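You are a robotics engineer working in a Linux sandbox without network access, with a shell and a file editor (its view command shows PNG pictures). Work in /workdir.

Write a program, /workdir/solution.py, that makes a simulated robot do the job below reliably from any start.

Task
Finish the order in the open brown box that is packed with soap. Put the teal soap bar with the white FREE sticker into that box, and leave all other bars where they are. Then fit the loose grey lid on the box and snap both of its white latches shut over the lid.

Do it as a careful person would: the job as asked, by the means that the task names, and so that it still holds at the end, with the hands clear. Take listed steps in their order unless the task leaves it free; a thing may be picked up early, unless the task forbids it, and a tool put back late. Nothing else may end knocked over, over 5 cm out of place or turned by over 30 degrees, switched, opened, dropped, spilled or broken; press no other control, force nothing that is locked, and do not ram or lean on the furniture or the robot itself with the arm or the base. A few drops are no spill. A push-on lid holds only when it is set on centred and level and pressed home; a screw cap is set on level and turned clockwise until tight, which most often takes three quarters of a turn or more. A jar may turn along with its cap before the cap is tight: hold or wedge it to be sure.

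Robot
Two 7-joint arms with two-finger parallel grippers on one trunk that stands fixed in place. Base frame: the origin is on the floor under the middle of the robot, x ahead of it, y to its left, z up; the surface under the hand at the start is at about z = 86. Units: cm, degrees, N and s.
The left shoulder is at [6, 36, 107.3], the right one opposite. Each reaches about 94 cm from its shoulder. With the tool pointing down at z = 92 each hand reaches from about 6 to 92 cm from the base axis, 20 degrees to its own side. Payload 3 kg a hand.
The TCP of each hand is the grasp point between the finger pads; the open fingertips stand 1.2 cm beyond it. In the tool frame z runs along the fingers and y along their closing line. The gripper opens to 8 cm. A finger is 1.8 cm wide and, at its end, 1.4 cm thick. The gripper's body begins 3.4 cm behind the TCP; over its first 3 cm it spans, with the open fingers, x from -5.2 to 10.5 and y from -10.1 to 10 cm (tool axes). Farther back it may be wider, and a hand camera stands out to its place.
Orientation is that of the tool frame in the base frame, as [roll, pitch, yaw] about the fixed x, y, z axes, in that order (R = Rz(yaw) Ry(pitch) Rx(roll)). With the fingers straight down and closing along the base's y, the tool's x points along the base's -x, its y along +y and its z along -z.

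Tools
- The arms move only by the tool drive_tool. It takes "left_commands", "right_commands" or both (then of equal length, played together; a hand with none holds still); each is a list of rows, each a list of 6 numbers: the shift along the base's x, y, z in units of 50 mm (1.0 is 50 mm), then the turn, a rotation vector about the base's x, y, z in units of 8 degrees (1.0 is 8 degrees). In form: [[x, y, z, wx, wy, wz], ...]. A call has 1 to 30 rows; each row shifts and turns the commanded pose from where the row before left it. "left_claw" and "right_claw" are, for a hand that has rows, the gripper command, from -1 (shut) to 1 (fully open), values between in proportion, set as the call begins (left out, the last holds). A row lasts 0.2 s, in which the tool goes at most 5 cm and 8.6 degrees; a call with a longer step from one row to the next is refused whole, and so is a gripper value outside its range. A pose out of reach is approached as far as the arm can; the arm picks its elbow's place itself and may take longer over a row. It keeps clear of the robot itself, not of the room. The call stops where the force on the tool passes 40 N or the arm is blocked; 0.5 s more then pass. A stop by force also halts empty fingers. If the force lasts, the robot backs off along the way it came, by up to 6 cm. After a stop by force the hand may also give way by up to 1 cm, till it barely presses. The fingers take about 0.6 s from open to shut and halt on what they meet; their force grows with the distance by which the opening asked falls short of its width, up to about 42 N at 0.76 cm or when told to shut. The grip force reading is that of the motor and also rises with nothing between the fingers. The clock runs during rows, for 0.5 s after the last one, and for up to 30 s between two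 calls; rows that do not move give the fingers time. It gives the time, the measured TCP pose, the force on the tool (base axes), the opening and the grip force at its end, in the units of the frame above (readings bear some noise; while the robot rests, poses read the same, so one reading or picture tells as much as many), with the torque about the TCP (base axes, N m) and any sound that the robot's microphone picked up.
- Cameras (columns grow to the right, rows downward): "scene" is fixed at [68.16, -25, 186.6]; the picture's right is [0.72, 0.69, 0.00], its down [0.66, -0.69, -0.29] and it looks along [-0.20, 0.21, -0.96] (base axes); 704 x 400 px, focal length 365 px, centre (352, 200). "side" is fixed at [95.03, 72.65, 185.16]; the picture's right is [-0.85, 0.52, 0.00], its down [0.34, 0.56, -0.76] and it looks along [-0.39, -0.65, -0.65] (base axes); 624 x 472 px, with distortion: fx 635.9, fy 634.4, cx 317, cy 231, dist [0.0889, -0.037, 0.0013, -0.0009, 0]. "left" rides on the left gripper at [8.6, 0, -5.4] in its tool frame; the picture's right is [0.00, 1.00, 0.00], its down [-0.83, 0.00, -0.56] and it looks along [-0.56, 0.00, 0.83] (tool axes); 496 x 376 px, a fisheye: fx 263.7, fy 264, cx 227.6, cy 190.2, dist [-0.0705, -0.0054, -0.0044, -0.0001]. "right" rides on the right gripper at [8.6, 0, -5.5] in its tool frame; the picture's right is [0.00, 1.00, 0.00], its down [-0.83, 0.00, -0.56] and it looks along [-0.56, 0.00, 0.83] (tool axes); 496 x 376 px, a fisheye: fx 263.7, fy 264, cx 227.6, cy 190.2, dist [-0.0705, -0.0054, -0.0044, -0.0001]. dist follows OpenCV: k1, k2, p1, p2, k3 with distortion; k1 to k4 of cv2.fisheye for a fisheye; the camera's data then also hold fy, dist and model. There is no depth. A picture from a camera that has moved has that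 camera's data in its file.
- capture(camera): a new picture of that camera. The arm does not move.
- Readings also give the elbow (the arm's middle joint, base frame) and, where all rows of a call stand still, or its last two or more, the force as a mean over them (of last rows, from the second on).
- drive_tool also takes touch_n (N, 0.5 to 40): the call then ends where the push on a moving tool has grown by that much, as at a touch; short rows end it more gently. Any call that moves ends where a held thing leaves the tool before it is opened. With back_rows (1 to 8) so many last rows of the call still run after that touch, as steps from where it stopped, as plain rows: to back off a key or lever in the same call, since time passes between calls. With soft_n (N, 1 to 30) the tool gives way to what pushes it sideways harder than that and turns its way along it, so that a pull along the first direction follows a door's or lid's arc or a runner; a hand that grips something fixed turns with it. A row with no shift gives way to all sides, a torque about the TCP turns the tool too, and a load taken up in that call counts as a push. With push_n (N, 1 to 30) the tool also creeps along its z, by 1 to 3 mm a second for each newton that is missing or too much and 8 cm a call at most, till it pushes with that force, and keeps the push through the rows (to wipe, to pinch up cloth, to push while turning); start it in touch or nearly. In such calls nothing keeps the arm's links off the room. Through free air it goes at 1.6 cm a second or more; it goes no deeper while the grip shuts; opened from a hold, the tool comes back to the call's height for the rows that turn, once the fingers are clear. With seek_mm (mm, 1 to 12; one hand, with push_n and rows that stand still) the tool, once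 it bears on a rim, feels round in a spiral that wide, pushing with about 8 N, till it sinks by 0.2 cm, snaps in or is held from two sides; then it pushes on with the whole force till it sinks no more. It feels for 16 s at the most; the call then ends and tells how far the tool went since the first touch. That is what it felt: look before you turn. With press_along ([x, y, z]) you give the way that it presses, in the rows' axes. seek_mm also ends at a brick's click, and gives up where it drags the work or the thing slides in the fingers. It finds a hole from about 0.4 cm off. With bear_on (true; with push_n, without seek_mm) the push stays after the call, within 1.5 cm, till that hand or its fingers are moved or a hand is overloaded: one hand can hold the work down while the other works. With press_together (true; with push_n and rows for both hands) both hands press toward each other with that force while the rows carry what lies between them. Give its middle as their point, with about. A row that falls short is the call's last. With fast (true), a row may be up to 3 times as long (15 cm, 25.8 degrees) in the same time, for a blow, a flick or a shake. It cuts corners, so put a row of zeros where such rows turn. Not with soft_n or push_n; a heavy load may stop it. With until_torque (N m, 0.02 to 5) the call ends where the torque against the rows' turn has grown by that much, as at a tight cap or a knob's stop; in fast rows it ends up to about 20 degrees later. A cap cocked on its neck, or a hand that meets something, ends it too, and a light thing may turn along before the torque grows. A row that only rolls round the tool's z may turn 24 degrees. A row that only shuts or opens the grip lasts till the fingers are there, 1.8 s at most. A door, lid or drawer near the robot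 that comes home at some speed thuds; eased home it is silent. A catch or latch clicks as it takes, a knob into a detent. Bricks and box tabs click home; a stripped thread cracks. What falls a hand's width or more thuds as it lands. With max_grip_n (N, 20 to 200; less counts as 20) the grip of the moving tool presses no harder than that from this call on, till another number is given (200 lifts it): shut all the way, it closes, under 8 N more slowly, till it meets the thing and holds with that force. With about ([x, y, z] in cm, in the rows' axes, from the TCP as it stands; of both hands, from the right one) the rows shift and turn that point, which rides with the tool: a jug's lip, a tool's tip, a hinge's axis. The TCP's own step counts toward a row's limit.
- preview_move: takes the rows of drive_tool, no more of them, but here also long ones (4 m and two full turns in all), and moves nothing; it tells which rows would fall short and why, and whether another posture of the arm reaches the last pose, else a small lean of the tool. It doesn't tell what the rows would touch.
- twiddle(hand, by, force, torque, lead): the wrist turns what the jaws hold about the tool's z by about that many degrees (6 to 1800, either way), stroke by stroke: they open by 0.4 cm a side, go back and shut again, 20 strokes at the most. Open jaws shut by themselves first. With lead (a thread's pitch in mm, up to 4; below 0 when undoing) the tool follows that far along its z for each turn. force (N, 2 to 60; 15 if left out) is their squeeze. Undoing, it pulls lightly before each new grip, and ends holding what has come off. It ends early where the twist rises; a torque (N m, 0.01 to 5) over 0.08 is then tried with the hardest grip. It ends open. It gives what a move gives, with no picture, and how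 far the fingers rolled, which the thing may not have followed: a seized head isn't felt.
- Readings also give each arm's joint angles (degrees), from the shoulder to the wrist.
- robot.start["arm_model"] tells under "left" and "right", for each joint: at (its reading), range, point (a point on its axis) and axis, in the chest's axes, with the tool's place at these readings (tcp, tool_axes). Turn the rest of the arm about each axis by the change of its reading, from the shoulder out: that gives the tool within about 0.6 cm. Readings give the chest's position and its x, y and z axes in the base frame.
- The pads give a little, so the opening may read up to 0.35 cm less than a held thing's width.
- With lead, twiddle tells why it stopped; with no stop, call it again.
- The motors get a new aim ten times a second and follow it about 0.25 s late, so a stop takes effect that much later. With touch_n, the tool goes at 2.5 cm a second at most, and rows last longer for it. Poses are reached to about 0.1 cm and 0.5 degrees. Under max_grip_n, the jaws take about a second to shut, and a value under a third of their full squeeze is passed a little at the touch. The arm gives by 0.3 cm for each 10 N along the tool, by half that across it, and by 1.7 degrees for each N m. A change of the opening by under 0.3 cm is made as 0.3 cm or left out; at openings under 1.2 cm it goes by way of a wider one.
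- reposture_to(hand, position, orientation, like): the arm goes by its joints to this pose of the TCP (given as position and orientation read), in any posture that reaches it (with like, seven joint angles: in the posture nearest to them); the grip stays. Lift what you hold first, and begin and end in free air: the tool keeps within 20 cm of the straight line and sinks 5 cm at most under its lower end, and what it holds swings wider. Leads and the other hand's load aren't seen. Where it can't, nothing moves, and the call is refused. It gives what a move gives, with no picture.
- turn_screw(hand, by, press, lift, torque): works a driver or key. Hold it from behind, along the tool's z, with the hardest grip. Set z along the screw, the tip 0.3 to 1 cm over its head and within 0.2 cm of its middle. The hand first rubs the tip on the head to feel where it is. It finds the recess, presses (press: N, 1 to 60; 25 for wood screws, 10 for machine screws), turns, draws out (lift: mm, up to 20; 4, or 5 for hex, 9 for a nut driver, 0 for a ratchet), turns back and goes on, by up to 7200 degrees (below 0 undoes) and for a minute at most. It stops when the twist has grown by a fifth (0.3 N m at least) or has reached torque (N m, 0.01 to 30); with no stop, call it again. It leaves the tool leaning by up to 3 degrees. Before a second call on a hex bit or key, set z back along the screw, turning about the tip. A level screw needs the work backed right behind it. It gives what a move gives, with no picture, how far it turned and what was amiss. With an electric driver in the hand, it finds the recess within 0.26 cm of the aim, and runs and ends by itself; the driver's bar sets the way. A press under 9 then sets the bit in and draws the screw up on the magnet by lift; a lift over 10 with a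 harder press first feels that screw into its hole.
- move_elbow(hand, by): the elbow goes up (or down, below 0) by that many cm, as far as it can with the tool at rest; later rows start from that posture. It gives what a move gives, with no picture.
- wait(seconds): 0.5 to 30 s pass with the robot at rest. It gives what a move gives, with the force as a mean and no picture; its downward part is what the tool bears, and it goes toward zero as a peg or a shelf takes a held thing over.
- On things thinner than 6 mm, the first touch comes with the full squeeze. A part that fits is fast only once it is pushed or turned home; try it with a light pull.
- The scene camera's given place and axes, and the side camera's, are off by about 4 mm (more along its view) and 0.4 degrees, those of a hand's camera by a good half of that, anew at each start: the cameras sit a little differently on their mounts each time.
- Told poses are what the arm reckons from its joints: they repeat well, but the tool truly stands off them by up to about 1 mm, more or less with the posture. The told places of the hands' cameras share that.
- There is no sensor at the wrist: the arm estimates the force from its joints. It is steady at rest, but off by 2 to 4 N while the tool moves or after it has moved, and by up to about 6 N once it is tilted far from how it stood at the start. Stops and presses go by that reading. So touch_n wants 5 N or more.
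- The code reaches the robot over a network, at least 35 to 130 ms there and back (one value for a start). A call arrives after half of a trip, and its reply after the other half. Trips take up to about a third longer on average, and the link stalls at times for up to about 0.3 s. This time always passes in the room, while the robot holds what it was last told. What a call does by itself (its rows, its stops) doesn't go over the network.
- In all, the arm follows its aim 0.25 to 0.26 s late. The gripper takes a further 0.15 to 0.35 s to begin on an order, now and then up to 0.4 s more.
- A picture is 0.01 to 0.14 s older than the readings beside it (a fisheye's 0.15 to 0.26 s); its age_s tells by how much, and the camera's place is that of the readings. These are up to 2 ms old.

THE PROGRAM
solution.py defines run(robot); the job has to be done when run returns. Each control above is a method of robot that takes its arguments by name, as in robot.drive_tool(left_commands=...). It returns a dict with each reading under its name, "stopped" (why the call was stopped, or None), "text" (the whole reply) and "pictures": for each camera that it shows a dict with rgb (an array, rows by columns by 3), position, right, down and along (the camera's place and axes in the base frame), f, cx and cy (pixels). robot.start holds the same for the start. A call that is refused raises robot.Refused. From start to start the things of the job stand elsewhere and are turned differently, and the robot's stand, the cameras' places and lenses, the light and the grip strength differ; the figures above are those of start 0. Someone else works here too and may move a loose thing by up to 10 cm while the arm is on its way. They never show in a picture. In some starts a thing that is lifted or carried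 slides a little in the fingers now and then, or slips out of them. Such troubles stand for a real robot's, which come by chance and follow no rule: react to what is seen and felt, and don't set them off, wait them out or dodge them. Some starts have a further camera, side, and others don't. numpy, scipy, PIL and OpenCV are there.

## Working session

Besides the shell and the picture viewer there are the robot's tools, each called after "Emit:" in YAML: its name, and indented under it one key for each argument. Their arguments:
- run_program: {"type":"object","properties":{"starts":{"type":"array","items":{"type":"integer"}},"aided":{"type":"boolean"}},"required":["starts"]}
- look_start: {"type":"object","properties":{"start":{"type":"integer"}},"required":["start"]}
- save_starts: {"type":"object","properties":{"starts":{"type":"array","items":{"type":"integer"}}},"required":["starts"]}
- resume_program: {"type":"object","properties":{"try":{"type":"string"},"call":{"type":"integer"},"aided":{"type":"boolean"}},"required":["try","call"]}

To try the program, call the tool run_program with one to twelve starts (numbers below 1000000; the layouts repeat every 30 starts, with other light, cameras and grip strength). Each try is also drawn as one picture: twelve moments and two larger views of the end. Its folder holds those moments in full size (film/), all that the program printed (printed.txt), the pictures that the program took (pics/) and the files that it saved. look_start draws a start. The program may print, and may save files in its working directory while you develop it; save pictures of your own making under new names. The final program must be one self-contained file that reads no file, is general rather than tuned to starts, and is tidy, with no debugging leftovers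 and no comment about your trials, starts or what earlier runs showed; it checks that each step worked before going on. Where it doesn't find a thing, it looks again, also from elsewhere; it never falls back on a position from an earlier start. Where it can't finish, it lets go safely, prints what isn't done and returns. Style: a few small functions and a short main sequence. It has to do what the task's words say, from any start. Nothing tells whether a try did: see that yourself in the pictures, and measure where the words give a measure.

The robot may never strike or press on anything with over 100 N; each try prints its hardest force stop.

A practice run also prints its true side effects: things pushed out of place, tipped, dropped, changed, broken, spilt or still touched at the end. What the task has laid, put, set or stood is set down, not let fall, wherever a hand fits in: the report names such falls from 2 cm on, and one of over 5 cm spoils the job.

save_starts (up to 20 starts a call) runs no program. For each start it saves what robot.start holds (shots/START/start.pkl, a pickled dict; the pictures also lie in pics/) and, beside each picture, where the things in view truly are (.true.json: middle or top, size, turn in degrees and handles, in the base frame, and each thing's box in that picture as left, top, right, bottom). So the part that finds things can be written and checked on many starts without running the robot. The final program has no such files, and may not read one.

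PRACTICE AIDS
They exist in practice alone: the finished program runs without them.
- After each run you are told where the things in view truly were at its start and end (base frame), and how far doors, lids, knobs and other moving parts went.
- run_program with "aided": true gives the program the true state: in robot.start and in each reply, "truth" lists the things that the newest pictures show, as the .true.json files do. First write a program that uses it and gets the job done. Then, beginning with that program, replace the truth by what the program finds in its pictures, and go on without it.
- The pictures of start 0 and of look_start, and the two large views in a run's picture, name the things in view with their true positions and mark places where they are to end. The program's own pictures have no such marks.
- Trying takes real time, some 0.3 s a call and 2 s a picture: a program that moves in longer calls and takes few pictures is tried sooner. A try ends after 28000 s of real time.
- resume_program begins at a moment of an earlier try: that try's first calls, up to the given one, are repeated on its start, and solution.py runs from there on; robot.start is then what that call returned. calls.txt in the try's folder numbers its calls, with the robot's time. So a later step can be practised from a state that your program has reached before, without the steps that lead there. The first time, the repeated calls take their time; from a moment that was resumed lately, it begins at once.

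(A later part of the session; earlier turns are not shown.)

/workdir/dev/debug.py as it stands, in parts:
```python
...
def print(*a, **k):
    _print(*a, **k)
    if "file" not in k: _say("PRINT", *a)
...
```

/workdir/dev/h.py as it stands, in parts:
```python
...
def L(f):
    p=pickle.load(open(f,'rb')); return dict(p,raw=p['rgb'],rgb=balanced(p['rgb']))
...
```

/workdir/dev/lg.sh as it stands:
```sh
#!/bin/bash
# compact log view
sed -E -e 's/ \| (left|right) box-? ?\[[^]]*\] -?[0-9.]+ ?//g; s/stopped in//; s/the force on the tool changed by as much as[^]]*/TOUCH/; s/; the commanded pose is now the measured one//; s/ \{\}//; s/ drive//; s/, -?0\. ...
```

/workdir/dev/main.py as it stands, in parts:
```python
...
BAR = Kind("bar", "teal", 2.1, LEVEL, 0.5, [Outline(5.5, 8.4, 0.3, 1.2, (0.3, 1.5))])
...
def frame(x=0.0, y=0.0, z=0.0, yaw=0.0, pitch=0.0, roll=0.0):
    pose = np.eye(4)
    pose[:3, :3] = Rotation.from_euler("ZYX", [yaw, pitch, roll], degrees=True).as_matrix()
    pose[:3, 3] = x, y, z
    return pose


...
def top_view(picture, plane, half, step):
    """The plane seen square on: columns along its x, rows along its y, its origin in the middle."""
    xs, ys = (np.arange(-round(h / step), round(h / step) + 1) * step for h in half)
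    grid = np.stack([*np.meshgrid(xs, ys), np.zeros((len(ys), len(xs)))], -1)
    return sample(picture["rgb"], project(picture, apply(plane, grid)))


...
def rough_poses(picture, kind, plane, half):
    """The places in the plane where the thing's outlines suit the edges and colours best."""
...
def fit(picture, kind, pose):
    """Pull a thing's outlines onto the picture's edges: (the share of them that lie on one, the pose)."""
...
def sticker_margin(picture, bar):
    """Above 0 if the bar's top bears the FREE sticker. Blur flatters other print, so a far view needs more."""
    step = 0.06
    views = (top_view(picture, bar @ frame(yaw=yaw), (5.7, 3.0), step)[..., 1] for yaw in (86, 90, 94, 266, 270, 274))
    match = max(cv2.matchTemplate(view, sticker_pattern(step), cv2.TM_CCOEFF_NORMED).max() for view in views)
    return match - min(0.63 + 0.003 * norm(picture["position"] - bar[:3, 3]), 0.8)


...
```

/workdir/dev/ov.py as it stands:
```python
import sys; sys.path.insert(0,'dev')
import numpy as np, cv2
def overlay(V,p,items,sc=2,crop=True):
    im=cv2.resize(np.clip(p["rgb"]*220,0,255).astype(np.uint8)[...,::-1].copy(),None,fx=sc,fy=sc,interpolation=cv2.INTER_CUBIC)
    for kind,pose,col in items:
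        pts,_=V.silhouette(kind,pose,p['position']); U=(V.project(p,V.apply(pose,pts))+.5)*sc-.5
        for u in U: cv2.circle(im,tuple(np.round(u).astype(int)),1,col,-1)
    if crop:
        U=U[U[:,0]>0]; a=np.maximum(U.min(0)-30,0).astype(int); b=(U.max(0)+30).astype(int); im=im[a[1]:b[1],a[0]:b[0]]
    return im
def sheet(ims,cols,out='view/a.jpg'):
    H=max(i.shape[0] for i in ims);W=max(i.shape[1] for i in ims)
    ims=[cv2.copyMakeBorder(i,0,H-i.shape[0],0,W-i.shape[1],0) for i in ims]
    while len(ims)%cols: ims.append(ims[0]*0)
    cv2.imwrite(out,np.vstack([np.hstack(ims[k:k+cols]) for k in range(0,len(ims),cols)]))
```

```bash
cd /workdir; cat dev/droptest4.py; bash dev/lg.sh runs/020_start12/log.txt | cut -c1-200 | sed -n 1,200p
```

```text
# ---- development test: drop the bar once on its way over the rim, then let the program go on
_lay, _drops = lay_in_box, []
def lay_in_box(arms, hand, box):
    if _drops: return _lay(arms, hand, box)
    s = arms.robot.start
    key = round(s["left_position"][0] + s["left_position"][1], 2)
    y = _WHERE.get(key, 22); _drops.append(y); side = SIDE[hand]
    arms.move(hand, at_height(box @ frame(-2.5, y + 1, yaw=-90 * side), CARRY_HEIGHT), 2.5)
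    with suppress(Trouble): arms.go(hand, at_height(box @ frame(-2.5, y - 6, yaw=-90 * side), CARRY_HEIGHT), 2.5, **{hand + "_claw": 1})
    arms.taken_from.clear(); arms.slipped_from, arms.slipped_at = hand, arms.pose(hand)
    arms.move(hand, box @ watch_pose(hand))
    t = [t for t in arms.robot.capture(camera=hand)["truth"] if t["name"].startswith("stick")]
    raise Trouble(f"forced drop at {y}: {[(np.round(apply(inv(box), t['centre']), 1).tolist(), t['yaw'], t['tilt']) for t in t]}")
def run(robot):
    arms = Arms(_Robot(robot))
    with suppress(Trouble): attempt(pack_bar, arms); print("packed")
 left n=4 t 1.4 [47.92,24.08,122.97] [-179.9,-15.0,180.0] F [1.4,0.1,2.3] op 7.99 el [7.11,34.99,139.91] 
 right n=3 t 2.6 [47.89,-13.96,123.07] [-179.9,-14.7,179.8] F [-0.4,-0.3,0.8] op 7.99 el [9.92,-33.31,139.6] 
LOOK 01_left bar [31.8,16.5,87.0] -25.0 0 | box [63.7,-8.3,93.0] -88.0 0 | lid [39.0,-5.0,86.7] -90.0 0
LOOK 02_right bar [31.8,16.5,87.0] -25.0 0 | box [63.7,-8.3,93.0] -88.0 0 | lid [39.0,-5.0,86.7] -90.0 0
LOOK 03_scene bar [31.8,16.5,87.0] -25.0 0 | box [63.7,-8.3,93.0] -88.0 0 | lid [39.0,-5.0,86.7] -90.0 0
  locate box [63.42,-8.41,100.0,2.05] (6.7s)
 left n=17 t 11.1 [59.89,8.55,121.03] [-180.0,14.9,92.2] F [0.6,1.5,1.7] op 7.99 el [15.42,32.29,138.4] 
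LOOK 04_left bar [31.8,16.5,87.0] -25.0 0 | box [63.7,-8.3,93.0] -88.0 0
  locate box [63.5,-7.81,100.0,2.43] (0.9s)
 right n=18 t 16.4 [61.13,-25.49,121.09] [-179.8,14.6,-87.7] F [-0.9,0.1,1.7] op 7.99 el [13.39,-35.19,139.1] 
LOOK 05_right bar [31.8,16.5,87.0] -25.0 0 | box [63.7,-8.3,93.0] -88.0 0
  locate box [63.8,-8.76,100.0,2.0] (1.2s)
  watch box [63.65,-8.29,100.0,2.21] (17.5s)
LOOK 06_left bar [31.8,16.5,87.0] -25.0 0 | box [63.7,-8.3,93.0] -88.0 0
LOOK 07_right bar [31.8,16.5,87.0] -25.0 0 | box [63.7,-8.3,93.0] -88.0 0
  sticker_in_box False -0.10 (4.2s)
 left n=17 t 22.6 [48.01,24.02,123.03] [-179.7,-14.8,-180.0] F [1.8,-0.7,0.5] op 7.99 el [7.08,35.0,139.89] 
 right n=18 t 26.8 [47.98,-13.98,123.02] [-179.9,-14.6,179.8] F [0.0,-0.8,1.8] op 7.99 el [9.91,-33.31,139.59] 
LOOK 08_left bar [31.8,16.5,87.0] -25.0 0 | box [63.7,-8.3,93.0] -88.0 0 | lid [39.0,-5.0,86.7] -90.0 0
LOOK 09_right bar [31.8,16.5,87.0] -25.0 0 | box [63.7,-8.3,93.0] -88.0 0 | lid [39.0,-5.0,86.7] -90.0 0
LOOK 10_scene bar [31.8,16.5,87.0] -25.0 0 | box [63.7,-8.3,93.0] -88.0 0 | lid [39.0,-5.0,86.7] -90.0 0
  locate bar [31.44,16.26,88.1,65.25] (10.1s)
 right n=18 t 37.3 [61.29,-25.33,120.96] [179.9,14.9,-87.4] F [-1.2,0.1,-0.3] op 7.99 el [13.8,-35.21,139.02] 
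 left n=1 {'left_claw': 1.0} t 38.2 [48.01,24.0,123.03] [-179.7,-14.8,179.9] F [1.6,-0.2,0.6] op 7.99 el [7.2,35.02,139.91] 
 left n=6 t 40.0 [31.39,16.33,110.95] [179.6,-0.2,155.1] F [1.7,1.2,0.9] op 7.99 el [-10.22,39.9,135.39] 
 left n=3 t 41.2 [31.5,16.22,102.12] [-180.0,0.0,155.2] F [0.7,1.5,2.0] op 7.99 el [-8.0,39.0,136.68] 
LOOK 11_left bar [31.8,16.5,87.0] -25.0 0 | box [63.7,-8.3,93.0] -88.0 0 | lid [39.0,-5.0,86.7] -90.0 0
  locate bar [31.61,16.41,88.1,-114.67] (0.6s)
 left n=3 {'touch_n': 12} t 46.6 [31.55,16.4,92.1] [-180.0,0.1,155.2] F [1.1,-0.2,1.9] op 7.99 el [-0.99,35.71,139.19] 
LOOK 12_left bar [31.8,16.5,87.0] -25.0 0 | box [63.7,-8.3,93.0] -88.0 0 | lid [39.0,-5.0,86.7] -90.0 0
  locate bar [31.62,16.42,88.1,-114.82] (0.4s)
 left n=1 {'touch_n': 12} t 48.2 [31.65,16.42,90.97] [-180.0,0.0,155.2] F [1.4,-0.6,2.2] op 7.99 el [0.33,35.2,139.39] 
 left n=9 {'touch_n': 8} t 50.6 [31.63,16.41,87.46] [-180.0,0.1,155.2] F [1.0,0.0,0.9] op 7.99 el [4.51,33.3,139.78] 
 left n=1 {'left_claw': -1.0} t 52.4 [31.64,16.4,87.47] [180.0,0.1,155.7] F [0.9,0.7,2.6] op 6.07 el [4.41,33.29,139.8] 
 left n=4 t 53.8 [31.59,16.4,95.48] [180.0,0.0,155.7] F [0.7,0.2,-1.8] op 6.07 el [-3.99,37.21,138.39] 
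 left n=13 t 57.0 [60.15,19.72,104.93] [-179.8,-0.1,92.1] F [-0.7,0.2,-0.6] op 6.07 el [16.19,33.0,138.19] 
 left n=3 t 58.3 [60.27,12.97,104.99] [180.0,0.1,92.2] F [1.1,1.2,-0.6] op 6.07 el [17.79,31.41,137.4] 
 left n=3 {'left_claw': 1} t 59.6 [60.63,6.12,104.99] [180.0,0.0,92.2] F [0.0,1.3,1.2] op 7.97 el [20.0,29.19,136.0] 
 left n=5 t 61.2 [60.0,8.57,121.03] [179.9,14.9,92.1] F [1.2,-0.1,-0.3] op 7.97 el [15.39,32.2,138.32] 
LOOK 13_left bar [56.8,14.2,87.0] 176.0 180 | box [63.7,-8.3,93.0] -88.0 0
PRINT pack_bar: forced drop at 20.5: [([-6.0,22.7,-13.0],176.0,180)]
 left n=17 t 65.3 [47.9,24.1,123.08] [-179.9,-14.7,-179.7] F [1.9,0.1,-0.2] op 7.97 el [6.99,35.1,139.92] 
 right n=18 t 69.6 [47.97,-14.0,123.0] [-180.0,-15.2,179.7] F [0.8,-0.8,1.4] op 7.99 el [10.0,-33.3,139.59] 
LOOK 14_left bar [56.8,14.2,87.0] 176.0 180 | box [63.7,-8.3,93.0] -88.0 0 | lid [39.0,-5.0,86.7] -90.0 0
LOOK 15_right bar [56.8,14.2,87.0] 176.0 180 | box [63.7,-8.3,93.0] -88.0 0 | lid [39.0,-5.0,86.7] -90.0 0
LOOK 16_scene bar [56.8,14.2,87.0] 176.0 180 | box [63.7,-8.3,93.0] -88.0 0 | lid [39.0,-5.0,86.7] -90.0 0
  locate box [63.43,-8.42,100.0,2.16] (3.7s)
 left n=17 t 77.6 [59.77,8.43,121.07] [179.8,14.9,92.0] F [1.4,1.0,0.4] op 7.97 el [15.29,32.21,138.4] 
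LOOK 17_left bar [56.8,14.2,87.0] 176.0 180 | box [63.7,-8.3,93.0] -88.0 0
  locate box [63.39,-7.8,100.0,2.24] (1.0s)
 right n=18 t 83.0 [61.12,-25.48,121.03] [-179.8,15.3,-87.7] F [0.3,-0.2,0.8] op 7.99 el [13.5,-35.28,139.1] 
LOOK 18_right bar [56.8,14.2,87.0] 176.0 180 | box [63.7,-8.3,93.0] -88.0 0
  locate box [63.86,-8.86,100.0,1.84] (1.6s)
  watch box [63.63,-8.33,100.0,2.04] (19.0s)
LOOK 19_left bar [56.8,14.2,87.0] 176.0 180 | box [63.7,-8.3,93.0] -88.0 0
LOOK 20_right bar [56.8,14.2,87.0] 176.0 180 | box [63.7,-8.3,93.0] -88.0 0
  sticker_in_box False -0.10 (4.4s)
 left n=17 t 88.8 [48.1,23.91,122.85] [-179.9,-14.9,179.9] F [2.2,0.2,0.2] op 7.97 el [7.3,35.12,139.9] 
 right n=18 t 93.0 [47.95,-14.02,123.01] [-179.9,-15.1,179.7] F [-0.3,0.2,0.8] op 7.99 el [10.01,-33.3,139.61] 
LOOK 21_left bar [56.8,14.2,87.0] 176.0 180 | box [63.7,-8.3,93.0] -88.0 0 | lid [39.0,-5.0,86.7] -90.0 0
LOOK 22_right bar [56.8,14.2,87.0] 176.0 180 | box [63.7,-8.3,93.0] -88.0 0 | lid [39.0,-5.0,86.7] -90.0 0
LOOK 23_scene bar [56.8,14.2,87.0] 176.0 180 | box [63.7,-8.3,93.0] -88.0 0 | lid [39.0,-5.0,86.7] -90.0 0
  locate bar [56.72,13.94,88.1,86.15] (7.2s)
 right n=18 t 103.2 [61.31,-25.28,121.09] [179.8,14.8,-87.6] F [-1.5,-0.4,1.7] op 7.99 el [13.81,-35.19,139.0] 
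 left n=1 {'left_claw': -1.0} t 105.0 [48.1,23.9,122.85] [180.0,-14.9,179.8] F [1.6,0.0,1.3] op 0.0 el [7.29,35.02,139.92] 
 left n=19 t 109.5 [56.24,23.83,106.41] [-179.9,25.0,91.8] F [1.4,0.8,2.1] op 0.0 el [10.9,36.21,139.6] 
 left n=30 {'touch_n': 8} t 116.1 [56.57,19.15,95.5] [-179.7,24.9,92.5] F [2.8,0.9,3.1] op 0.0 el [16.71,32.9,137.99] 
 left n=21 {'touch_n': 8} t 120.5 [56.79,16.42,89.54] [-179.7,24.9,92.5] F [0.5,0.6,2.5] op 0.0 el [20.5,30.6,136.09] [" row 19 (left hand): TOUCH]
 left n=13 {'push_n': 8} t 123.8 [56.48,24.62,87.47] [-180.0,25.5,92.1] F [2.3,-16.0,14.9] op 0.0 el [21.33,32.7,136.01] 
 left n=6 t 125.6 [56.34,25.26,106.82] [-179.8,24.9,92.3] F [0.9,0.9,0.9] op 0.0 el [10.72,36.21,139.61] 
 left n=1 t 126.4 [56.57,24.56,107.45] [180.0,25.4,92.2] F [0.3,1.9,2.9] op 0.0 el [10.72,36.21,139.61] 
 left n=1 {'left_claw': 1.0} t 128.0 [56.57,24.57,107.43] [180.0,25.4,92.2] F [0.3,1.9,2.9] op 7.96 el [10.72,36.21,139.61] 
 left n=16 t 131.9 [56.38,23.95,110.94] [-179.7,0.1,176.3] F [0.5,0.8,0.4] op 7.96 el [10.31,34.6,139.6] 
 left n=3 t 133.1 [56.28,23.89,102.17] [179.8,-0.1,176.2] F [1.1,0.6,1.4] op 7.96 el [13.0,34.22,139.1] 
LOOK 24_left 
  locate bar None (0.3s)
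 left n=1 t 134.4 [56.44,23.96,102.01] [179.8,-0.1,176.2] F [0.2,0.9,1.5] op 7.96 el [13.21,34.19,139.11] 
LOOK 25_left 
  locate bar None (0.3s)
 left n=1 t 135.6 [56.33,23.96,102.15] [-179.7,0.2,176.2] F [0.2,0.1,1.3] op 7.96 el [13.0,34.19,139.21] 
LOOK 26_left 
  locate bar None (0.4s)
 left n=1 t 137.0 [56.36,23.94,102.16] [179.8,-0.1,176.2] F [0.4,0.6,1.1] op 7.96 el [13.09,34.2,139.1] 
LOOK 27_left 
  locate bar None (0.2s)
PRINT pack_bar: the bar is not where it was seen
 left n=3 t 138.7 [56.35,23.85,112.97] [179.8,-0.1,176.2] F [2.0,0.7,0.4] op 7.96 el [10.0,34.59,139.7] 
 left n=4 t 140.2 [48.01,24.05,122.92] [179.9,-14.6,179.8] F [1.4,-0.9,0.9] op 7.96 el [7.11,34.99,139.89] 
 right n=18 t 144.5 [47.91,-13.97,122.99] [-179.9,-14.9,-179.9] F [0.5,-0.5,0.1] op 7.99 el [9.99,-33.31,139.6] 
LOOK 28_left 
LOOK 29_right 
LOOK 30_scene 
  locate box [63.45,-8.41,100.0,2.06] (5.0s)
 left n=17 t 153.5 [59.86,8.37,121.02] [179.9,14.8,91.9] F [0.1,0.6,2.1] op 7.96 el [15.41,32.2,138.32] 
LOOK 31_left 
  locate box [63.51,-7.79,100.0,2.49] (0.6s)
 right n=18 t 158.6 [61.13,-25.45,121.12] [179.9,14.8,-88.1] F [-0.1,-1.4,0.3] op 7.99 el [13.48,-35.29,139.11] 
LOOK 32_right 
  locate box [63.72,-8.75,100.0,2.29] (1.0s)
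  watch box [63.62,-8.27,100.0,2.39] (17.0s)
LOOK 33_left 
LOOK 34_right 
  sticker_in_box False -0.13 (3.4s)
 left n=17 t 164.2 [47.99,24.01,123.03] [180.0,-14.9,-179.8] F [1.1,-0.5,0.5] op 7.96 el [7.09,35.0,139.89] 
 right n=18 t 168.4 [47.97,-13.91,123.07] [-180.0,-14.7,-179.8] F [0.2,-0.2,1.0] op 7.99 el [10.01,-33.31,139.59] 
LOOK 35_left 
LOOK 36_right 
LOOK 37_scene 
  locate bar None (4.4s)
 left n=4 t 174.7 [38.01,31.1,122.96] [-179.9,-14.8,180.0] F [0.7,-0.1,0.6] op 7.96 el [-3.51,37.21,138.5] 
 right n=4 t 176.2 [37.92,-6.96,122.97] [-179.9,-15.0,179.8] F [-0.6,-0.9,0.3] op 7.99 el [4.1,-33.8,139.81] 
LOOK 38_left 
LOOK 39_right 
LOOK 40_scene 
  locate bar None (7.1s)
 left n=6 t 185.5 [58.04,34.04,122.97] [180.0,-15.0,180.0] F [1.1,0.0,1.1] op 7.96 el [16.3,35.62,138.28] 
 right n=6 t 188.0 [57.97,-4.01,123.04] [-179.9,-15.0,179.9] F [-1.4,-0.2,0.3] op 7.99 el [24.01,-28.11,133.3] 
LOOK 41_left 
LOOK 42_right 
LOOK 43_scene 
  locate bar None (7.1s)
 right n=6 t 197.8 [45.13,-21.96,122.9] [179.7,-15.1,-179.9] F [-1.3,-1.3,-0.5] op 7.99 el [4.8,-34.72,139.9] 
 left n=6 t 200.4 [45.1,16.01,122.99] [-179.9,-15.0,-179.9] F [1.6,1.3,0.4] op 7.96 el [6.69,34.6,139.9] 
LOOK 44_left 
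LOOK 45_right 
LOOK 46_scene 
  locate bar None (4.5s)
 left n=3 t 207.3 [47.89,23.86,122.98] [-179.9,-15.0,180.0] F [1.1,1.3,1.8] op 7.96 el [7.21,35.31,139.91] 
 right n=3 t 209.3 [47.94,-14.08,123.0] [179.9,-15.1,180.0] F [-0.4,-0.9,0.5] op 7.99 el [9.91,-33.3,139.59] 
LOOK 47_left 
LOOK 48_right 
LOOK 49_scene 
  locate bar [56.96,15.56,88.1,84.87] (1.7s)
 right n=18 t 215.6 [61.21,-25.42,121.05] [-179.5,15.0,-87.4] F [-0.7,0.7,0.5] op 7.99 el [13.5,-35.21,139.09] 
 left n=1 {'left_claw': -1.0} t 217.0 [47.88,23.86,122.98] [-179.9,-15.0,-179.9] F [1.1,1.4,0.9] op 0.0 el [7.21,35.31,139.91] 
 left n=19 t 222.2 [56.6,25.61,106.24] [179.7,24.8,92.1] F [0.4,0.1,1.8] op 0.0 el [11.0,36.51,139.6] 
 left n=30 {'touch_n': 8} t 228.8 [57.0,20.56,95.46] [-179.8,24.9,92.3] F [0.9,1.0,1.8] op 0.0 el [16.91,33.0,137.99] 
 left n=21 {'touch_n': 8} t 233.3 [57.14,17.66,89.5] [-179.7,24.9,92.3] F [2.0,0.1,2.0] op 0.0 el [20.6,30.6,136.0] [" row 19 (left hand): TOUCH]
 left n=13 {'push_n': 8} t 236.3 [56.96,23.89,87.48] [179.9,25.6,91.8] F [0.7,-0.2,3.3] op 0.81 el [21.5,32.11,135.79] ['stops so far: 1,the hardest at 40 N',' row 12 (left hand): the force on the too
 left n=6 t 238.1 [56.92,23.88,107.45] [179.9,25.5,91.8] F [2.0,0.1,0.5] op 0.0 el [11.11,36.1,139.61] ['stops so far: 1,the hardest at 40 N']
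 left n=1 {'left_claw': 1.0} t 239.7 [56.92,23.88,107.44] [179.9,25.6,91.8] F [1.8,0.2,0.8] op 7.99 el [11.11,36.1,139.61] ['stops so far: 1,the hardest at 40 N']
 left n=16 t 243.6 [56.6,25.43,110.94] [179.9,-0.2,174.9] F [1.6,1.1,-0.4] op 7.99 el [10.39,34.98,139.58] ['stops so far: 1,the hardest at 40 N']
 left n=3 t 244.8 [56.52,25.59,102.1] [-179.9,0.2,174.7] F [0.8,1.2,1.6] op 7.99 el [12.89,34.49,139.2] ['stops so far: 1,the hardest at 40 N']
LOOK 50_left 
  locate bar [56.67,14.91,88.1,-95.22] (0.3s)
 left n=3 t 246.5 [56.63,14.9,102.04] [-179.9,-0.3,174.9] F [2.3,1.2,0.2] op 7.99 el [15.4,32.3,138.42] ['stops so far: 1,the hardest at 40 N']
LOOK 51_left bar [56.7,15.1,87.0] 176.0 180 | box [63.7,-8.3,93.0] -88.0 0 | lid [39.0,-5.0,86.7] -90.0 0
  locate bar [56.64,15.03,88.1,-94.46] (0.4s)
 left n=3 {'touch_n': 12} t 250.4 [56.66,14.91,96.41] [-179.3,0.3,175.2] F [1.4,-0.4,0.7] op 7.99 el [17.7,31.73,137.48] ['stops so far: 1,the hardest at 40 N'," row 3 (left hand): TOUCH]
PRINT pack_bar: the left hand did not get there ( row 3 (left hand): TOUCH
 left n=5 t 252.0 [56.62,14.98,113.02] [180.0,0.1,175.1] F [1.9,-0.8,-0.4] op 7.99 el [12.5,33.21,139.2] ['stops so far: 1,the hardest at 40 N']
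 left n=4 t 253.5 [48.01,23.93,122.97] [-180.0,-14.6,180.0] F [1.1,-0.2,-0.1] op 7.99 el [7.11,35.4,139.91] ['stops so far: 1,the hardest at 40 N']
 right n=18 t 257.8 [48.11,-14.02,123.01] [180.0,-14.9,179.9] F [-0.3,-0.2,0.6] op 7.99 el [10.1,-33.31,139.59] ['stops so far: 1,the hardest at 40 N']
LOOK 52_left bar [56.7,15.1,87.0] 176.0 180 | box [63.7,-8.3,93.0] -88.0 0 | lid [39.0,-5.0,86.7] -90.0 0
LOOK 53_right bar [56.7,15.1,87.0] 176.0 180 | box [63.7,-8.3,93.0] -88.0 0 | lid [39.0,-5.0,86.7] -90.0 0
LOOK 54_scene bar [56.7,15.1,87.0] 176.0 180 | box [63.7,-8.3,93.0] -88.0 0 | lid [39.0,-5.0,86.7] -90.0 0
  locate box [63.47,-8.41,100.0,2.04] (4.2s)
 left n=17 t 266.5 [59.96,8.47,120.99] [-179.8,14.6,92.1] F [1.2,1.2,2.1] op 7.99 el [15.5,32.09,138.3] ['stops so far: 1,the hardest at 40 N']
LOOK 55_left bar [56.7,15.1,87.0] 176.0 180 | box [63.7,-8.3,93.0] -88.0 0
  locate box [63.51,-7.78,100.0,2.46] (0.7s)
 right n=18 t 271.5 [60.98,-25.56,121.07] [179.9,14.8,-88.0] F [-0.3,-1.8,1.1] op 7.99 el [13.4,-35.3,139.11] ['stops so far: 1,the hardest at 40 N']
LOOK 56_right bar [56.7,15.1,87.0] 176.0 180 | box [63.7,-8.3,93.0] -88.0 0
  locate box [63.9,-8.83,100.0,1.89] (0.9s)
  watch box [63.71,-8.31,100.0,2.17] (16.5s)
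LOOK 57_left bar [56.7,15.1,87.0] 176.0 180 | box [63.7,-8.3,93.0] -88.0 0
LOOK 58_right bar [56.7,15.1,87.0] 176.0 180 | box [63.7,-8.3,93.0] -88.0 0
  sticker_in_box False -0.11 (3.4s)
 left n=17 t 277.2 [48.07,23.97,122.94] [-180.0,-15.1,-179.8] F [1.0,1.6,-0.1] op 7.99 el [7.4,35.3,139.89] ['stops so far: 1,the hardest at 40 N']
 right n=18 t 281.4 [48.08,-13.9,123.06] [-179.8,-14.7,179.9] F [-0.3,-1.6,1.5] op 7.99 el [9.99,-33.3,139.59] ['stops so far: 1,the hardest at 40 N']
LOOK 59_left bar [56.7,15.1,87.0] 176.0 180 | box [63.7,-8.3,93.0] -88.0 0 | lid [39.0,-5.0,86.7] -90.0 0
LOOK 60_right bar [56.7,15.1,87.0] 176.0 180 | box [63.7,-8.3,93.0] -88.0 0 | lid [39.0,-5.0,86.7] -90.0 0
LOOK 61_scene bar [56.7,15.1,87.0] 176.0 180 | box [63.7,-8.3,93.0] -88.0 0 | lid [39.0,-5.0,86.7] -90.0 0
  locate bar None (5.3s)
 left n=4 t 288.6 [37.97,30.98,123.0] [-179.8,-14.9,180.0] F [0.7,-0.1,0.6] op 7.99 el [-3.5,37.5,138.51] ['stops so far: 1,the hardest at 40 N']
 right n=4 t 290.0 [37.91,-7.0,123.02] [-180.0,-15.1,-179.9] F [-1.1,-1.2,1.0] op 7.99 el [4.01,-33.69,139.8] ['stops so far: 1,the hardest at 40 N']
LOOK 62_left bar [56.7,15.1,87.0] 176.0 180 | box [63.7,-8.3,93.0] -88.0 0 | lid [39.0,-5.0,86.7] -90.0 0
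LOOK 63_right bar [56.7,15.1,87.0] 176.0 180 | box [63.7,-8.3,93.0] -88.0 0 | lid [39.0,-5.0,86.7] -90.0 0
LOOK 64_scene bar [56.7,15.1,87.0] 176.0 180 | box [63.7,-8.3,93.0] -88.0 0 | lid [39.0,-5.0,86.7] -90.0 0
  locate bar None (5.3s)
 left n=6 t 297.6 [58.0,34.04,123.04] [-179.8,-15.1,180.0] F [1.1,0.2,-0.3] op 7.99 el [16.3,35.5,138.3] ['stops so far: 1,the hardest at 40 N']
 right n=6 t 299.5 [58.06,-3.92,122.91] [-179.9,-14.9,180.0] F [0.5,0.2,1.5] op 7.99 el [24.09,-28.09,133.28] ['stops so far: 1,the hardest at 40 N']
LOOK 65_left bar [56.7,15.1,87.0] 176.0 180 | box [63.7,-8.3,93.0] -88.0 0
LOOK 66_right bar [56.7,15.1,87.0] 176.0 180 | box [63.7,-8.3,93.0] -88.0 0
LOOK 67_scene bar [56.7,15.1,87.0] 176.0 180 | box [63.7,-8.3,93.0] -88.0 0
  locate bar None (4.0s)
 right n=6 t 305.9 [44.94,-22.08,123.04] [-180.0,-14.9,180.0] F [-1.0,0.0,0.8] op 7.99 el [4.51,-34.59,139.9] ['stops so far: 1,the hardest at 40 N']
 left n=6 t 307.8 [45.0,16.13,123.02] [179.9,-14.9,-179.9] F [1.6,2.1,2.2] op 7.99 el [6.61,34.69,139.91] ['stops so far: 1,the hardest at 40 N']
LOOK 68_left bar [56.7,15.1,87.0] 176.0 180 | box [63.7,-8.3,93.0] -88.0 0 | lid [39.0,-5.0,86.7] -90.0 0
LOOK 69_right bar [56.7,15.1,87.0] 176.0 180 | box [63.7,-8.3,93.0] -88.0 0 | lid [39.0,-5.0,86.7] -90.0 0
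LOOK 70_scene bar [56.7,15.1,87.0] 176.0 180 | box [63.7,-8.3,93.0] -88.0 0 | lid [39.0,-5.0,86.7] -90.0 0
  locate bar [56.73,14.94,88.1,84.64] (7.3s)
 right n=18 t 319.6 [61.34,-25.5,121.12] [180.0,15.1,-87.8] F [-0.4,-0.4,1.7] op 7.99 el [13.8,-35.31,139.0] ['stops so far: 1,the hardest at 40 N']
 left n=1 {'left_claw': -1.0} t 321.1 [45.07,16.08,123.01] [179.8,-14.8,-180.0] F [2.2,-0.4,2.3] op 0.0 el [6.69,34.68,139.9] ['stops so far: 1,the hardest at 40 N']
 left n=19 t 325.5 [56.26,24.74,106.37] [179.8,24.8,92.1] F [1.5,-0.2,1.9] op 0.0 el [10.8,36.6,139.6] ['stops so far: 1,the hardest at 40 N']
 left n=30 {'touch_n': 8} t 332.1 [56.52,19.95,95.49] [180.0,24.8,92.3] F [2.2,0.5,2.6] op 0.0 el [16.49,32.89,138.09] ['stops so far: 1,the hardest at 40 N']
 left n=21 {'touch_n': 8} t 336.5 [56.72,17.29,89.56] [179.9,24.8,92.3] F [0.5,0.2,2.8] op 0.0 el [20.1,29.88,136.09] ['stops so far: 1,the hardest at 40 N'," row 19 (left hand): TOUCH]
 left n=13 {'push_n': 8} t 339.7 [56.53,26.85,89.42] [179.9,25.2,92.3] F [1.4,-4.1,17.3] op 0.0 el [19.89,32.8,136.7] ['stops so far: 1,the hardest at 40 N']
 left n=6 t 341.5 [56.34,26.96,108.65] [-180.0,24.7,92.3] F [1.9,-0.5,2.0] op 0.0 el [9.9,37.33,139.7] ['stops so far: 1,the hardest at 40 N']
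 left n=1 t 342.3 [56.51,26.82,109.46] [179.7,25.2,92.2] F [0.9,0.1,1.5] op 0.0 el [9.8,37.3,139.73] ['stops so far: 1,the hardest at 40 N']
 left n=1 {'left_claw': 1.0} t 343.8 [56.5,26.81,109.45] [179.7,25.2,92.2] F [0.7,0.0,1.6] op 7.96 el [9.8,37.3,139.73] ['stops so far: 1,the hardest at 40 N']
```

```bash
cd /workdir; grep -n "LOOK 2[3-9]" runs/020_start12/log.txt | cut -c1-300; cat dev/h.py; ls runs/020_start12 | head -20
```

```text
62:LOOK 23_scene stickered [56.8, 14.2, 87.0] 176.0 180 | storage b [63.7, -8.3, 93.0] -88.0 0 | left box- [63.1, 6.6, 98.2] 170.0  | right box [64.2, -23.1, 98.2] 170.0  | box lid [39.0, -5.0, 86.7] -90.0 0
75:LOOK 24_left 
78:LOOK 25_left 
81:LOOK 26_left 
84:LOOK 27_left 
90:LOOK 28_left 
91:LOOK 29_right 
import sys,glob,pickle,re; sys.path.insert(0,'dev')
import main as V
from main import *
from ov import *
def L(f):
    p=pickle.load(open(f,'rb')); return dict(p,raw=p['rgb'],rgb=balanced(p['rgb']))
def hand(p,h):
    s=p['state']; return frame(*s[h+'_position'],*s[h+'_orientation'][::-1])@frame(pitch=180)
def T(p,n):
    for t in p['truth']:
        if t['name']==n: return t
def tpose(t,kind): 
    c=t['centre']; return frame(c[0],c[1],c[2]+kind.height/2,(t['yaw']+180)%180-90)
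def f6(p): return np.round(parts(p),2).tolist()
def hands(run):
    """picture name -> {hand: pose} from the log"""
    cur={}; out={}
    for l in open(f'runs/{run}/log.txt'):
        m=re.match(r' drive (\w+) .* t \S+ (\[.*?\]) (\[.*?\]) F',l)
        if m: cur[m[1]]=frame(*eval(m[2]),*eval(m[3])[::-1])@frame(pitch=180)
        if l.startswith('LOOK'): out[l.split()[1]]=dict(cur)
    return out
01_left.pkl
02_right.pkl
03_scene.pkl
04_left.pkl
05_right.pkl
06_left.pkl
07_right.pkl
08_left.pkl
09_right.pkl
10_scene.pkl
11_left.pkl
12_left.pkl
13_left.pkl
14_left.pkl
15_right.pkl
16_scene.pkl
17_left.pkl
18_right.pkl
19_left.pkl
20_right.pkl
```

```bash
cd /workdir; for s in 0 8; do echo == $s; bash dev/lg.sh runs/020_start$s/log.txt | grep -E "PRINT|locate bar|push_n|LOOK.*(left|right) bar" | cut -c1-150 | awk '/PRINT pack_bar: forced/{f=1} f' | grep -v "LOOK.*right" | head -70; done
```

```text
== 0
PRINT pack_bar: forced drop at 22.9: [([-4.9,25.0,-13.0],-47.0,180)]
LOOK 14_left bar [63.0,11.9,87.0] -47.0 180 | box [68.7,-13.3,93.0] -88.0 0 | lid [44.0,-10.0,86.7] -90.0 0
LOOK 17_left bar [63.0,11.9,87.0] -47.0 180 | box [68.7,-13.3,93.0] -88.0 0 | lid [44.0,-10.0,86.7] -90.0 0
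LOOK 19_left bar [63.0,11.9,87.0] -47.0 180 | box [68.7,-13.3,93.0] -88.0 0
LOOK 21_left bar [63.0,11.9,87.0] -47.0 180 | box [68.7,-13.3,93.0] -88.0 0 | lid [44.0,-10.0,86.7] -90.0 0
  locate bar None (4.6s)
LOOK 24_left bar [63.0,11.9,87.0] -47.0 180 | box [68.7,-13.3,93.0] -88.0 0 | lid [44.0,-10.0,86.7] -90.0 0
  locate bar None (5.6s)
LOOK 27_left bar [63.0,11.9,87.0] -47.0 180 | box [68.7,-13.3,93.0] -88.0 0
  locate bar None (6.0s)
LOOK 30_left bar [63.0,11.9,87.0] -47.0 180 | box [68.7,-13.3,93.0] -88.0 0 | lid [44.0,-10.0,86.7] -90.0 0
  locate bar [63.26,11.9,88.1,43.84] (6.0s)
 left n=13 {'push_n': 8} t 151.4 [63.16,23.35,89.58] [179.7,25.1,91.9] F [1.1,-6.3,19.7] op 0.0 el [23.91,29.6,133.8] 
  locate bar None (0.2s)
  locate bar None (0.3s)
  locate bar None (0.3s)
  locate bar None (0.3s)
PRINT pack_bar: the bar is not where it was seen
LOOK 37_left bar [62.7,21.2,87.0] -47.0 180 | box [68.7,-13.3,93.0] -88.0 0 | lid [44.0,-10.0,86.7] -90.0 0
LOOK 40_left bar [62.7,21.2,87.0] -47.0 180 | box [68.7,-13.3,93.0] -88.0 0 | lid [44.0,-10.0,86.7] -90.0 0
LOOK 42_left bar [62.7,21.2,87.0] -47.0 180 | box [68.7,-13.3,93.0] -88.0 0
LOOK 44_left bar [62.7,21.2,87.0] -47.0 180 | box [68.7,-13.3,93.0] -88.0 0 | lid [44.0,-10.0,86.7] -90.0 0
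  locate bar None (4.7s)
LOOK 47_left bar [62.7,21.2,87.0] -47.0 180 | box [68.7,-13.3,93.0] -88.0 0 | lid [44.0,-10.0,86.7] -90.0 0
  locate bar None (7.0s)
LOOK 50_left bar [62.7,21.2,87.0] -47.0 180 | box [68.7,-13.3,93.0] -88.0 0
  locate bar None (5.1s)
LOOK 53_left bar [62.7,21.2,87.0] -47.0 180 | box [68.7,-13.3,93.0] -88.0 0 | lid [44.0,-10.0,86.7] -90.0 0
  locate bar None (6.9s)
LOOK 56_left bar [62.7,21.2,87.0] -47.0 180 | box [68.7,-13.3,93.0] -88.0 0 | lid [44.0,-10.0,86.7] -90.0 0
  locate bar [62.8,21.69,88.1,41.76] (2.0s)
  locate bar [62.69,21.18,88.1,-136.54] (0.3s)
  locate bar [62.84,21.04,88.1,-137.16] (0.3s)
PRINT packed
== 8
PRINT pack_bar: forced drop at 18.5: [([-7.5,24.8,-13.0],164.0,180)]
LOOK 14_left bar [55.4,11.0,87.0] 164.0 180 | box [63.7,-13.3,93.0] -88.0 0 | lid [39.0,-10.0,86.7] -90.0 0
LOOK 17_left bar [55.4,11.0,87.0] 164.0 180 | box [63.7,-13.3,93.0] -88.0 0
LOOK 19_left bar [55.4,11.0,87.0] 164.0 180 | box [63.7,-13.3,93.0] -88.0 0
LOOK 21_left bar [55.4,11.0,87.0] 164.0 180 | box [63.7,-13.3,93.0] -88.0 0 | lid [39.0,-10.0,86.7] -90.0 0
  locate bar None (6.2s)
LOOK 24_left bar [55.4,11.0,87.0] 164.0 180 | box [63.7,-13.3,93.0] -88.0 0 | lid [39.0,-10.0,86.7] -90.0 0
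  locate bar None (5.5s)
LOOK 27_left bar [55.4,11.0,87.0] 164.0 180 | box [63.7,-13.3,93.0] -88.0 0
  locate bar [55.29,10.77,88.1,72.76] (4.6s)
 left n=13 {'push_n': 8} t 138.4 [54.74,22.38,89.59] [179.6,25.0,92.1] F [-0.1,-5.2,17.9] op 0.0 el [18.51,31.7,137.1] 
  locate bar None (0.4s)
  locate bar None (0.4s)
  locate bar None (0.3s)
  locate bar None (0.7s)
PRINT pack_bar: the bar is not where it was seen
LOOK 34_left bar [55.2,20.3,87.0] 161.0 180 | box [63.7,-13.3,93.0] -88.0 0 | lid [39.0,-10.0,86.7] -90.0 0
LOOK 37_left bar [55.2,20.3,87.0] 161.0 180 | box [63.7,-13.3,93.0] -88.0 0
LOOK 39_left bar [55.2,20.3,87.0] 161.0 180 | box [63.7,-13.3,93.0] -88.0 0
LOOK 41_left bar [55.2,20.3,87.0] 161.0 180 | box [63.7,-13.3,93.0] -88.0 0 | lid [39.0,-10.0,86.7] -90.0 0
  locate bar [55.34,20.27,88.1,70.37] (6.0s)
  locate bar None (0.4s)
  locate bar None (0.4s)
  locate bar None (0.4s)
  locate bar None (0.4s)
PRINT pack_bar: the bar is not where it was seen
LOOK 48_left bar [55.2,20.3,87.0] 161.0 180 | box [63.7,-13.3,93.0] -88.0 0 | lid [39.0,-10.0,86.7] -90.0 0
LOOK 51_left bar [55.2,20.3,87.0] 161.0 180 | box [63.7,-13.3,93.0] -88.0 0
LOOK 53_left bar [55.2,20.3,87.0] 161.0 180 | box [63.7,-13.3,93.0] -88.0 0
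LOOK 55_left bar [55.2,20.3,87.0] 161.0 180 | box [63.7,-13.3,93.0] -88.0 0 | lid [39.0,-10.0,86.7] -90.0 0
  locate bar None (4.7s)
LOOK 58_left bar [55.2,20.3,87.0] 161.0 180 | box [63.7,-13.3,93.0] -88.0 0 | lid [39.0,-10.0,86.7] -90.0 0
  locate bar None (5.4s)
LOOK 61_left bar [55.2,20.3,87.0] 161.0 180 | box [63.7,-13.3,93.0] -88.0 0
  locate bar [55.36,20.21,88.1,71.15] (5.4s)
  locate bar None (0.4s)
  locate bar None (0.2s)
  locate bar None (0.3s)
  locate bar None (0.3s)
PRINT pack_bar: the bar is not where it was seen
LOOK 68_left bar [55.2,20.3,87.0] 161.0 180 | box [63.7,-13.3,93.0] -88.0 0 | lid [39.0,-10.0,86.7] -90.0 0
LOOK 71_left bar [55.2,20.3,87.0] 161.0 180 | box [63.7,-13.3,93.0] -88.0 0
LOOK 73_left bar [55.2,20.3,87.0] 161.0 180 | box [63.7,-13.3,93.0] -88.0 0
LOOK 75_left bar [55.2,20.3,87.0] 161.0 180 | box [63.7,-13.3,93.0] -88.0 0 | lid [39.0,-10.0,86.7] -90.0 0
  locate bar None (4.3s)
LOOK 78_left bar [55.2,20.3,87.0] 161.0 180 | box [63.7,-13.3,93.0] -88.0 0 | lid [39.0,-10.0,86.7] -90.0 0
  locate bar None (6.9s)
LOOK 81_left bar [55.2,20.3,87.0] 161.0 180 | box [63.7,-13.3,93.0] -88.0 0
  locate bar None (5.4s)
LOOK 84_left bar [55.2,20.3,87.0] 161.0 180 | box [63.7,-13.3,93.0] -88.0 0 | lid [39.0,-10.0,86.7] -90.0 0
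  locate bar None (5.3s)
LOOK 87_left bar [55.2,20.3,87.0] 161.0 180 | box [63.7,-13.3,93.0] -88.0 0 | lid [39.0,-10.0,86.7] -90.0 0
  locate bar [55.27,20.25,88.1,70.56] (1.8s)
  locate bar [55.5,20.11,88.1,-109.14] (0.4s)
  locate bar [55.41,20.12,88.1,-109.19] (0.3s)
PRINT packed
```

```bash
cd /workdir; cat > dev/fd1.py <<'E'
import sys; sys.path.insert(0,'dev')
from h import *
rows=[]
for f,x,y,yaw in [('020_start8/27_left',55.29,10.77,72.76),('020_start8/41_left',55.34,20.27,70.4),('020_start8/44_left',55.34,20.27,70.4),('020_start12/21_left',56.72,13.94,86.15),('020_start0/33_left',62.7,21.2,43),('020_start12/24_left',56.9,15.5,86)]:
    try: p=L(f'runs/{f}.pkl')
    except Exception as e: print(f,e); continue
    b=frame(x,y,88.1,yaw)
    v=top_view(p,b@frame(yaw=90),(9,6),0.06)
    rows.append(np.clip(v*200,0,255).astype(np.uint8)); print(f,sticker_margin(p,b), fit(p,BAR,b)[0])
im=np.vstack([np.hstack(rows[:3]),np.hstack(rows[3:6])])
cv2.imwrite('dev/fd1.png',im[...,::-1])
p=L('runs/020_start12/24_left.pkl'); q=L('runs/020_start12/28_left.pkl')
cv2.imwrite('dev/fd2.png',np.hstack([p['raw'],q['raw']])[...,::-1])
E
python3 dev/fd1.py
```

```text
020_start8/27_left -0.010459041061421037 0.8181818181818182
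020_start8/41_left -0.00047189036422912167 0.9393939393939394
020_start8/44_left -0.022926862682307925 0.9545454545454546
020_start12/21_left 0.021753768574016563 1.0
020_start0/33_left -0.05443503371192604 1.0
020_start12/24_left -0.01305142007284077 0.8939393939393939
```

View /workdir/dev/fd1.png

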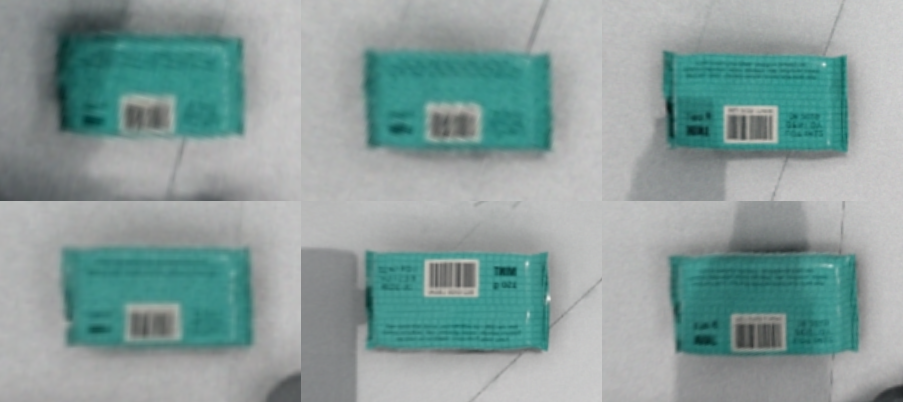

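View /workdir/dev/fd2.png

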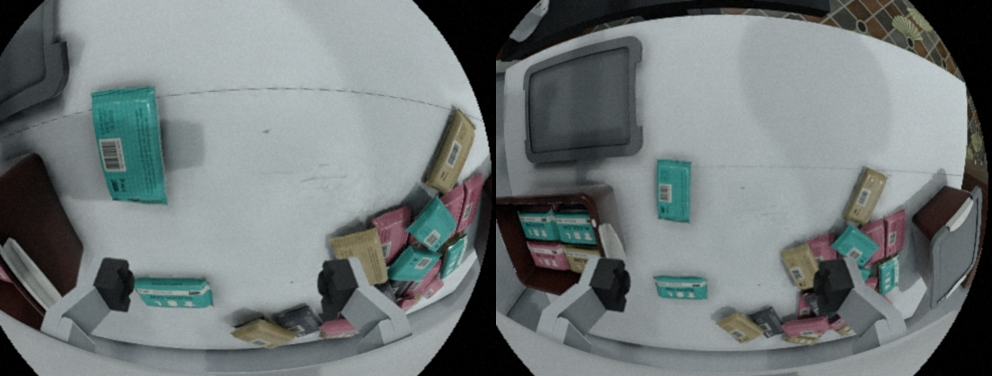

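```bash
cd /workdir; cat > dev/fd2.py <<'E'
import sys; sys.path.insert(0,'dev')
from h import *
import os
from multiprocessing import Pool
# collect top views of every accepted teal bar candidate in all stored pictures
def work(f):
    p=L(f); out=[]
    T_=[t for t in p.get('truth') or [] if t['name'].startswith('stick')]
    planes=[(frame(60,5,88.1),(45,55))]
    for plane,half in planes:
        for r in rough_poses(p,BAR,plane,half):
            sh,pose=fit(p,BAR,r)
            if sh>0.5:
                v=top_view(p,pose@frame(yaw=90),(5.7,3.0),0.06)
                out.append(dict(f=f,share=sh,pose=pose,margin=sticker_margin(p,pose),d=norm(p['position']-pose[:3,3]),view=v,truth=T_))
    return out
fs=sorted(glob.glob('runs/019_*/*.pkl')+glob.glob('runs/020_*/*.pkl'))
fs+= [f for f in sorted(glob.glob('runs/01[78]_*/*.pkl')) if int(os.path.basename(f).split('_')[0])<=13]
print(len(fs))
with Pool(os.cpu_count()) as P: R=sum(P.map(work,fs,4),[])
R=[r for r in R if r['margin']>-0.12]
pickle.dump(R,open('dev/fd2.pkl','wb')); print(len(R))
E
nproc; time OMP_NUM_THREADS=1 OPENBLAS_NUM_THREADS=1 python3 dev/fd2.py
```

```text
2
703
Still running in the background as job /tmp/bash_jobs.1000/a4206bf92c91 (pid 6073).
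```

```bash
cd /workdir; cat /tmp/bash_jobs.1000/a4206bf92c91/stdout; cat > dev/fd3.py <<'E'
import sys; sys.path.insert(0,'dev')
from h import *
R=pickle.load(open('dev/fd2.pkl','rb'))
R.sort(key=lambda r:-r['margin'])
def tile(r):
    v=np.clip(r['view']*200,0,255).astype(np.uint8); v=cv2.resize(v,None,fx=.55,fy=.55,interpolation=cv2.INTER_AREA)
    cv2.putText(v,f"{r['margin']:.2f} {r['d']:.0f}",(1,10),0,0.36,(255,0,0),1); return v
print(np.histogram([r['margin'] for r in R],np.arange(-.12,.34,.02)))
S=[r for r in R if r['margin']>-0.06]
S=S[::max(1,len(S)//190+1)]
n=12
ts=[tile(r) for r in S]; ts+= [ts[0]*0]*(-len(ts)%n)
cv2.imwrite('dev/fd3.png',np.vstack([np.hstack(ts[i:i+n]) for i in range(0,len(ts),n)])[...,::-1])
E
python3 dev/fd3.py
```

```text
2
703
1232
(array([188, 156, 228, 171, 153,  81,  29,  24,  28,  31,  32,  10,   4,
         0,   0,   7,  14,  27,  34,  13,   2,   0]), array([-1.20000000e-01, -1.00000000e-01, -8.00000000e-02, -6.00000000e-02,
       -4.00000000e-02, -2.00000000e-02,  2.77555756e-17,  2.00000000e-02,
        4.00000000e-02,  6.00000000e-02,  8.00000000e-02,  1.00000000e-01,
        1.20000000e-01,  1.40000000e-01,  1.60000000e-01,  1.80000000e-01,
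        2.00000000e-01,  2.20000000e-01,  2.40000000e-01,  2.60000000e-01,
        2.80000000e-01,  3.00000000e-01,  3.20000000e-01]))
```

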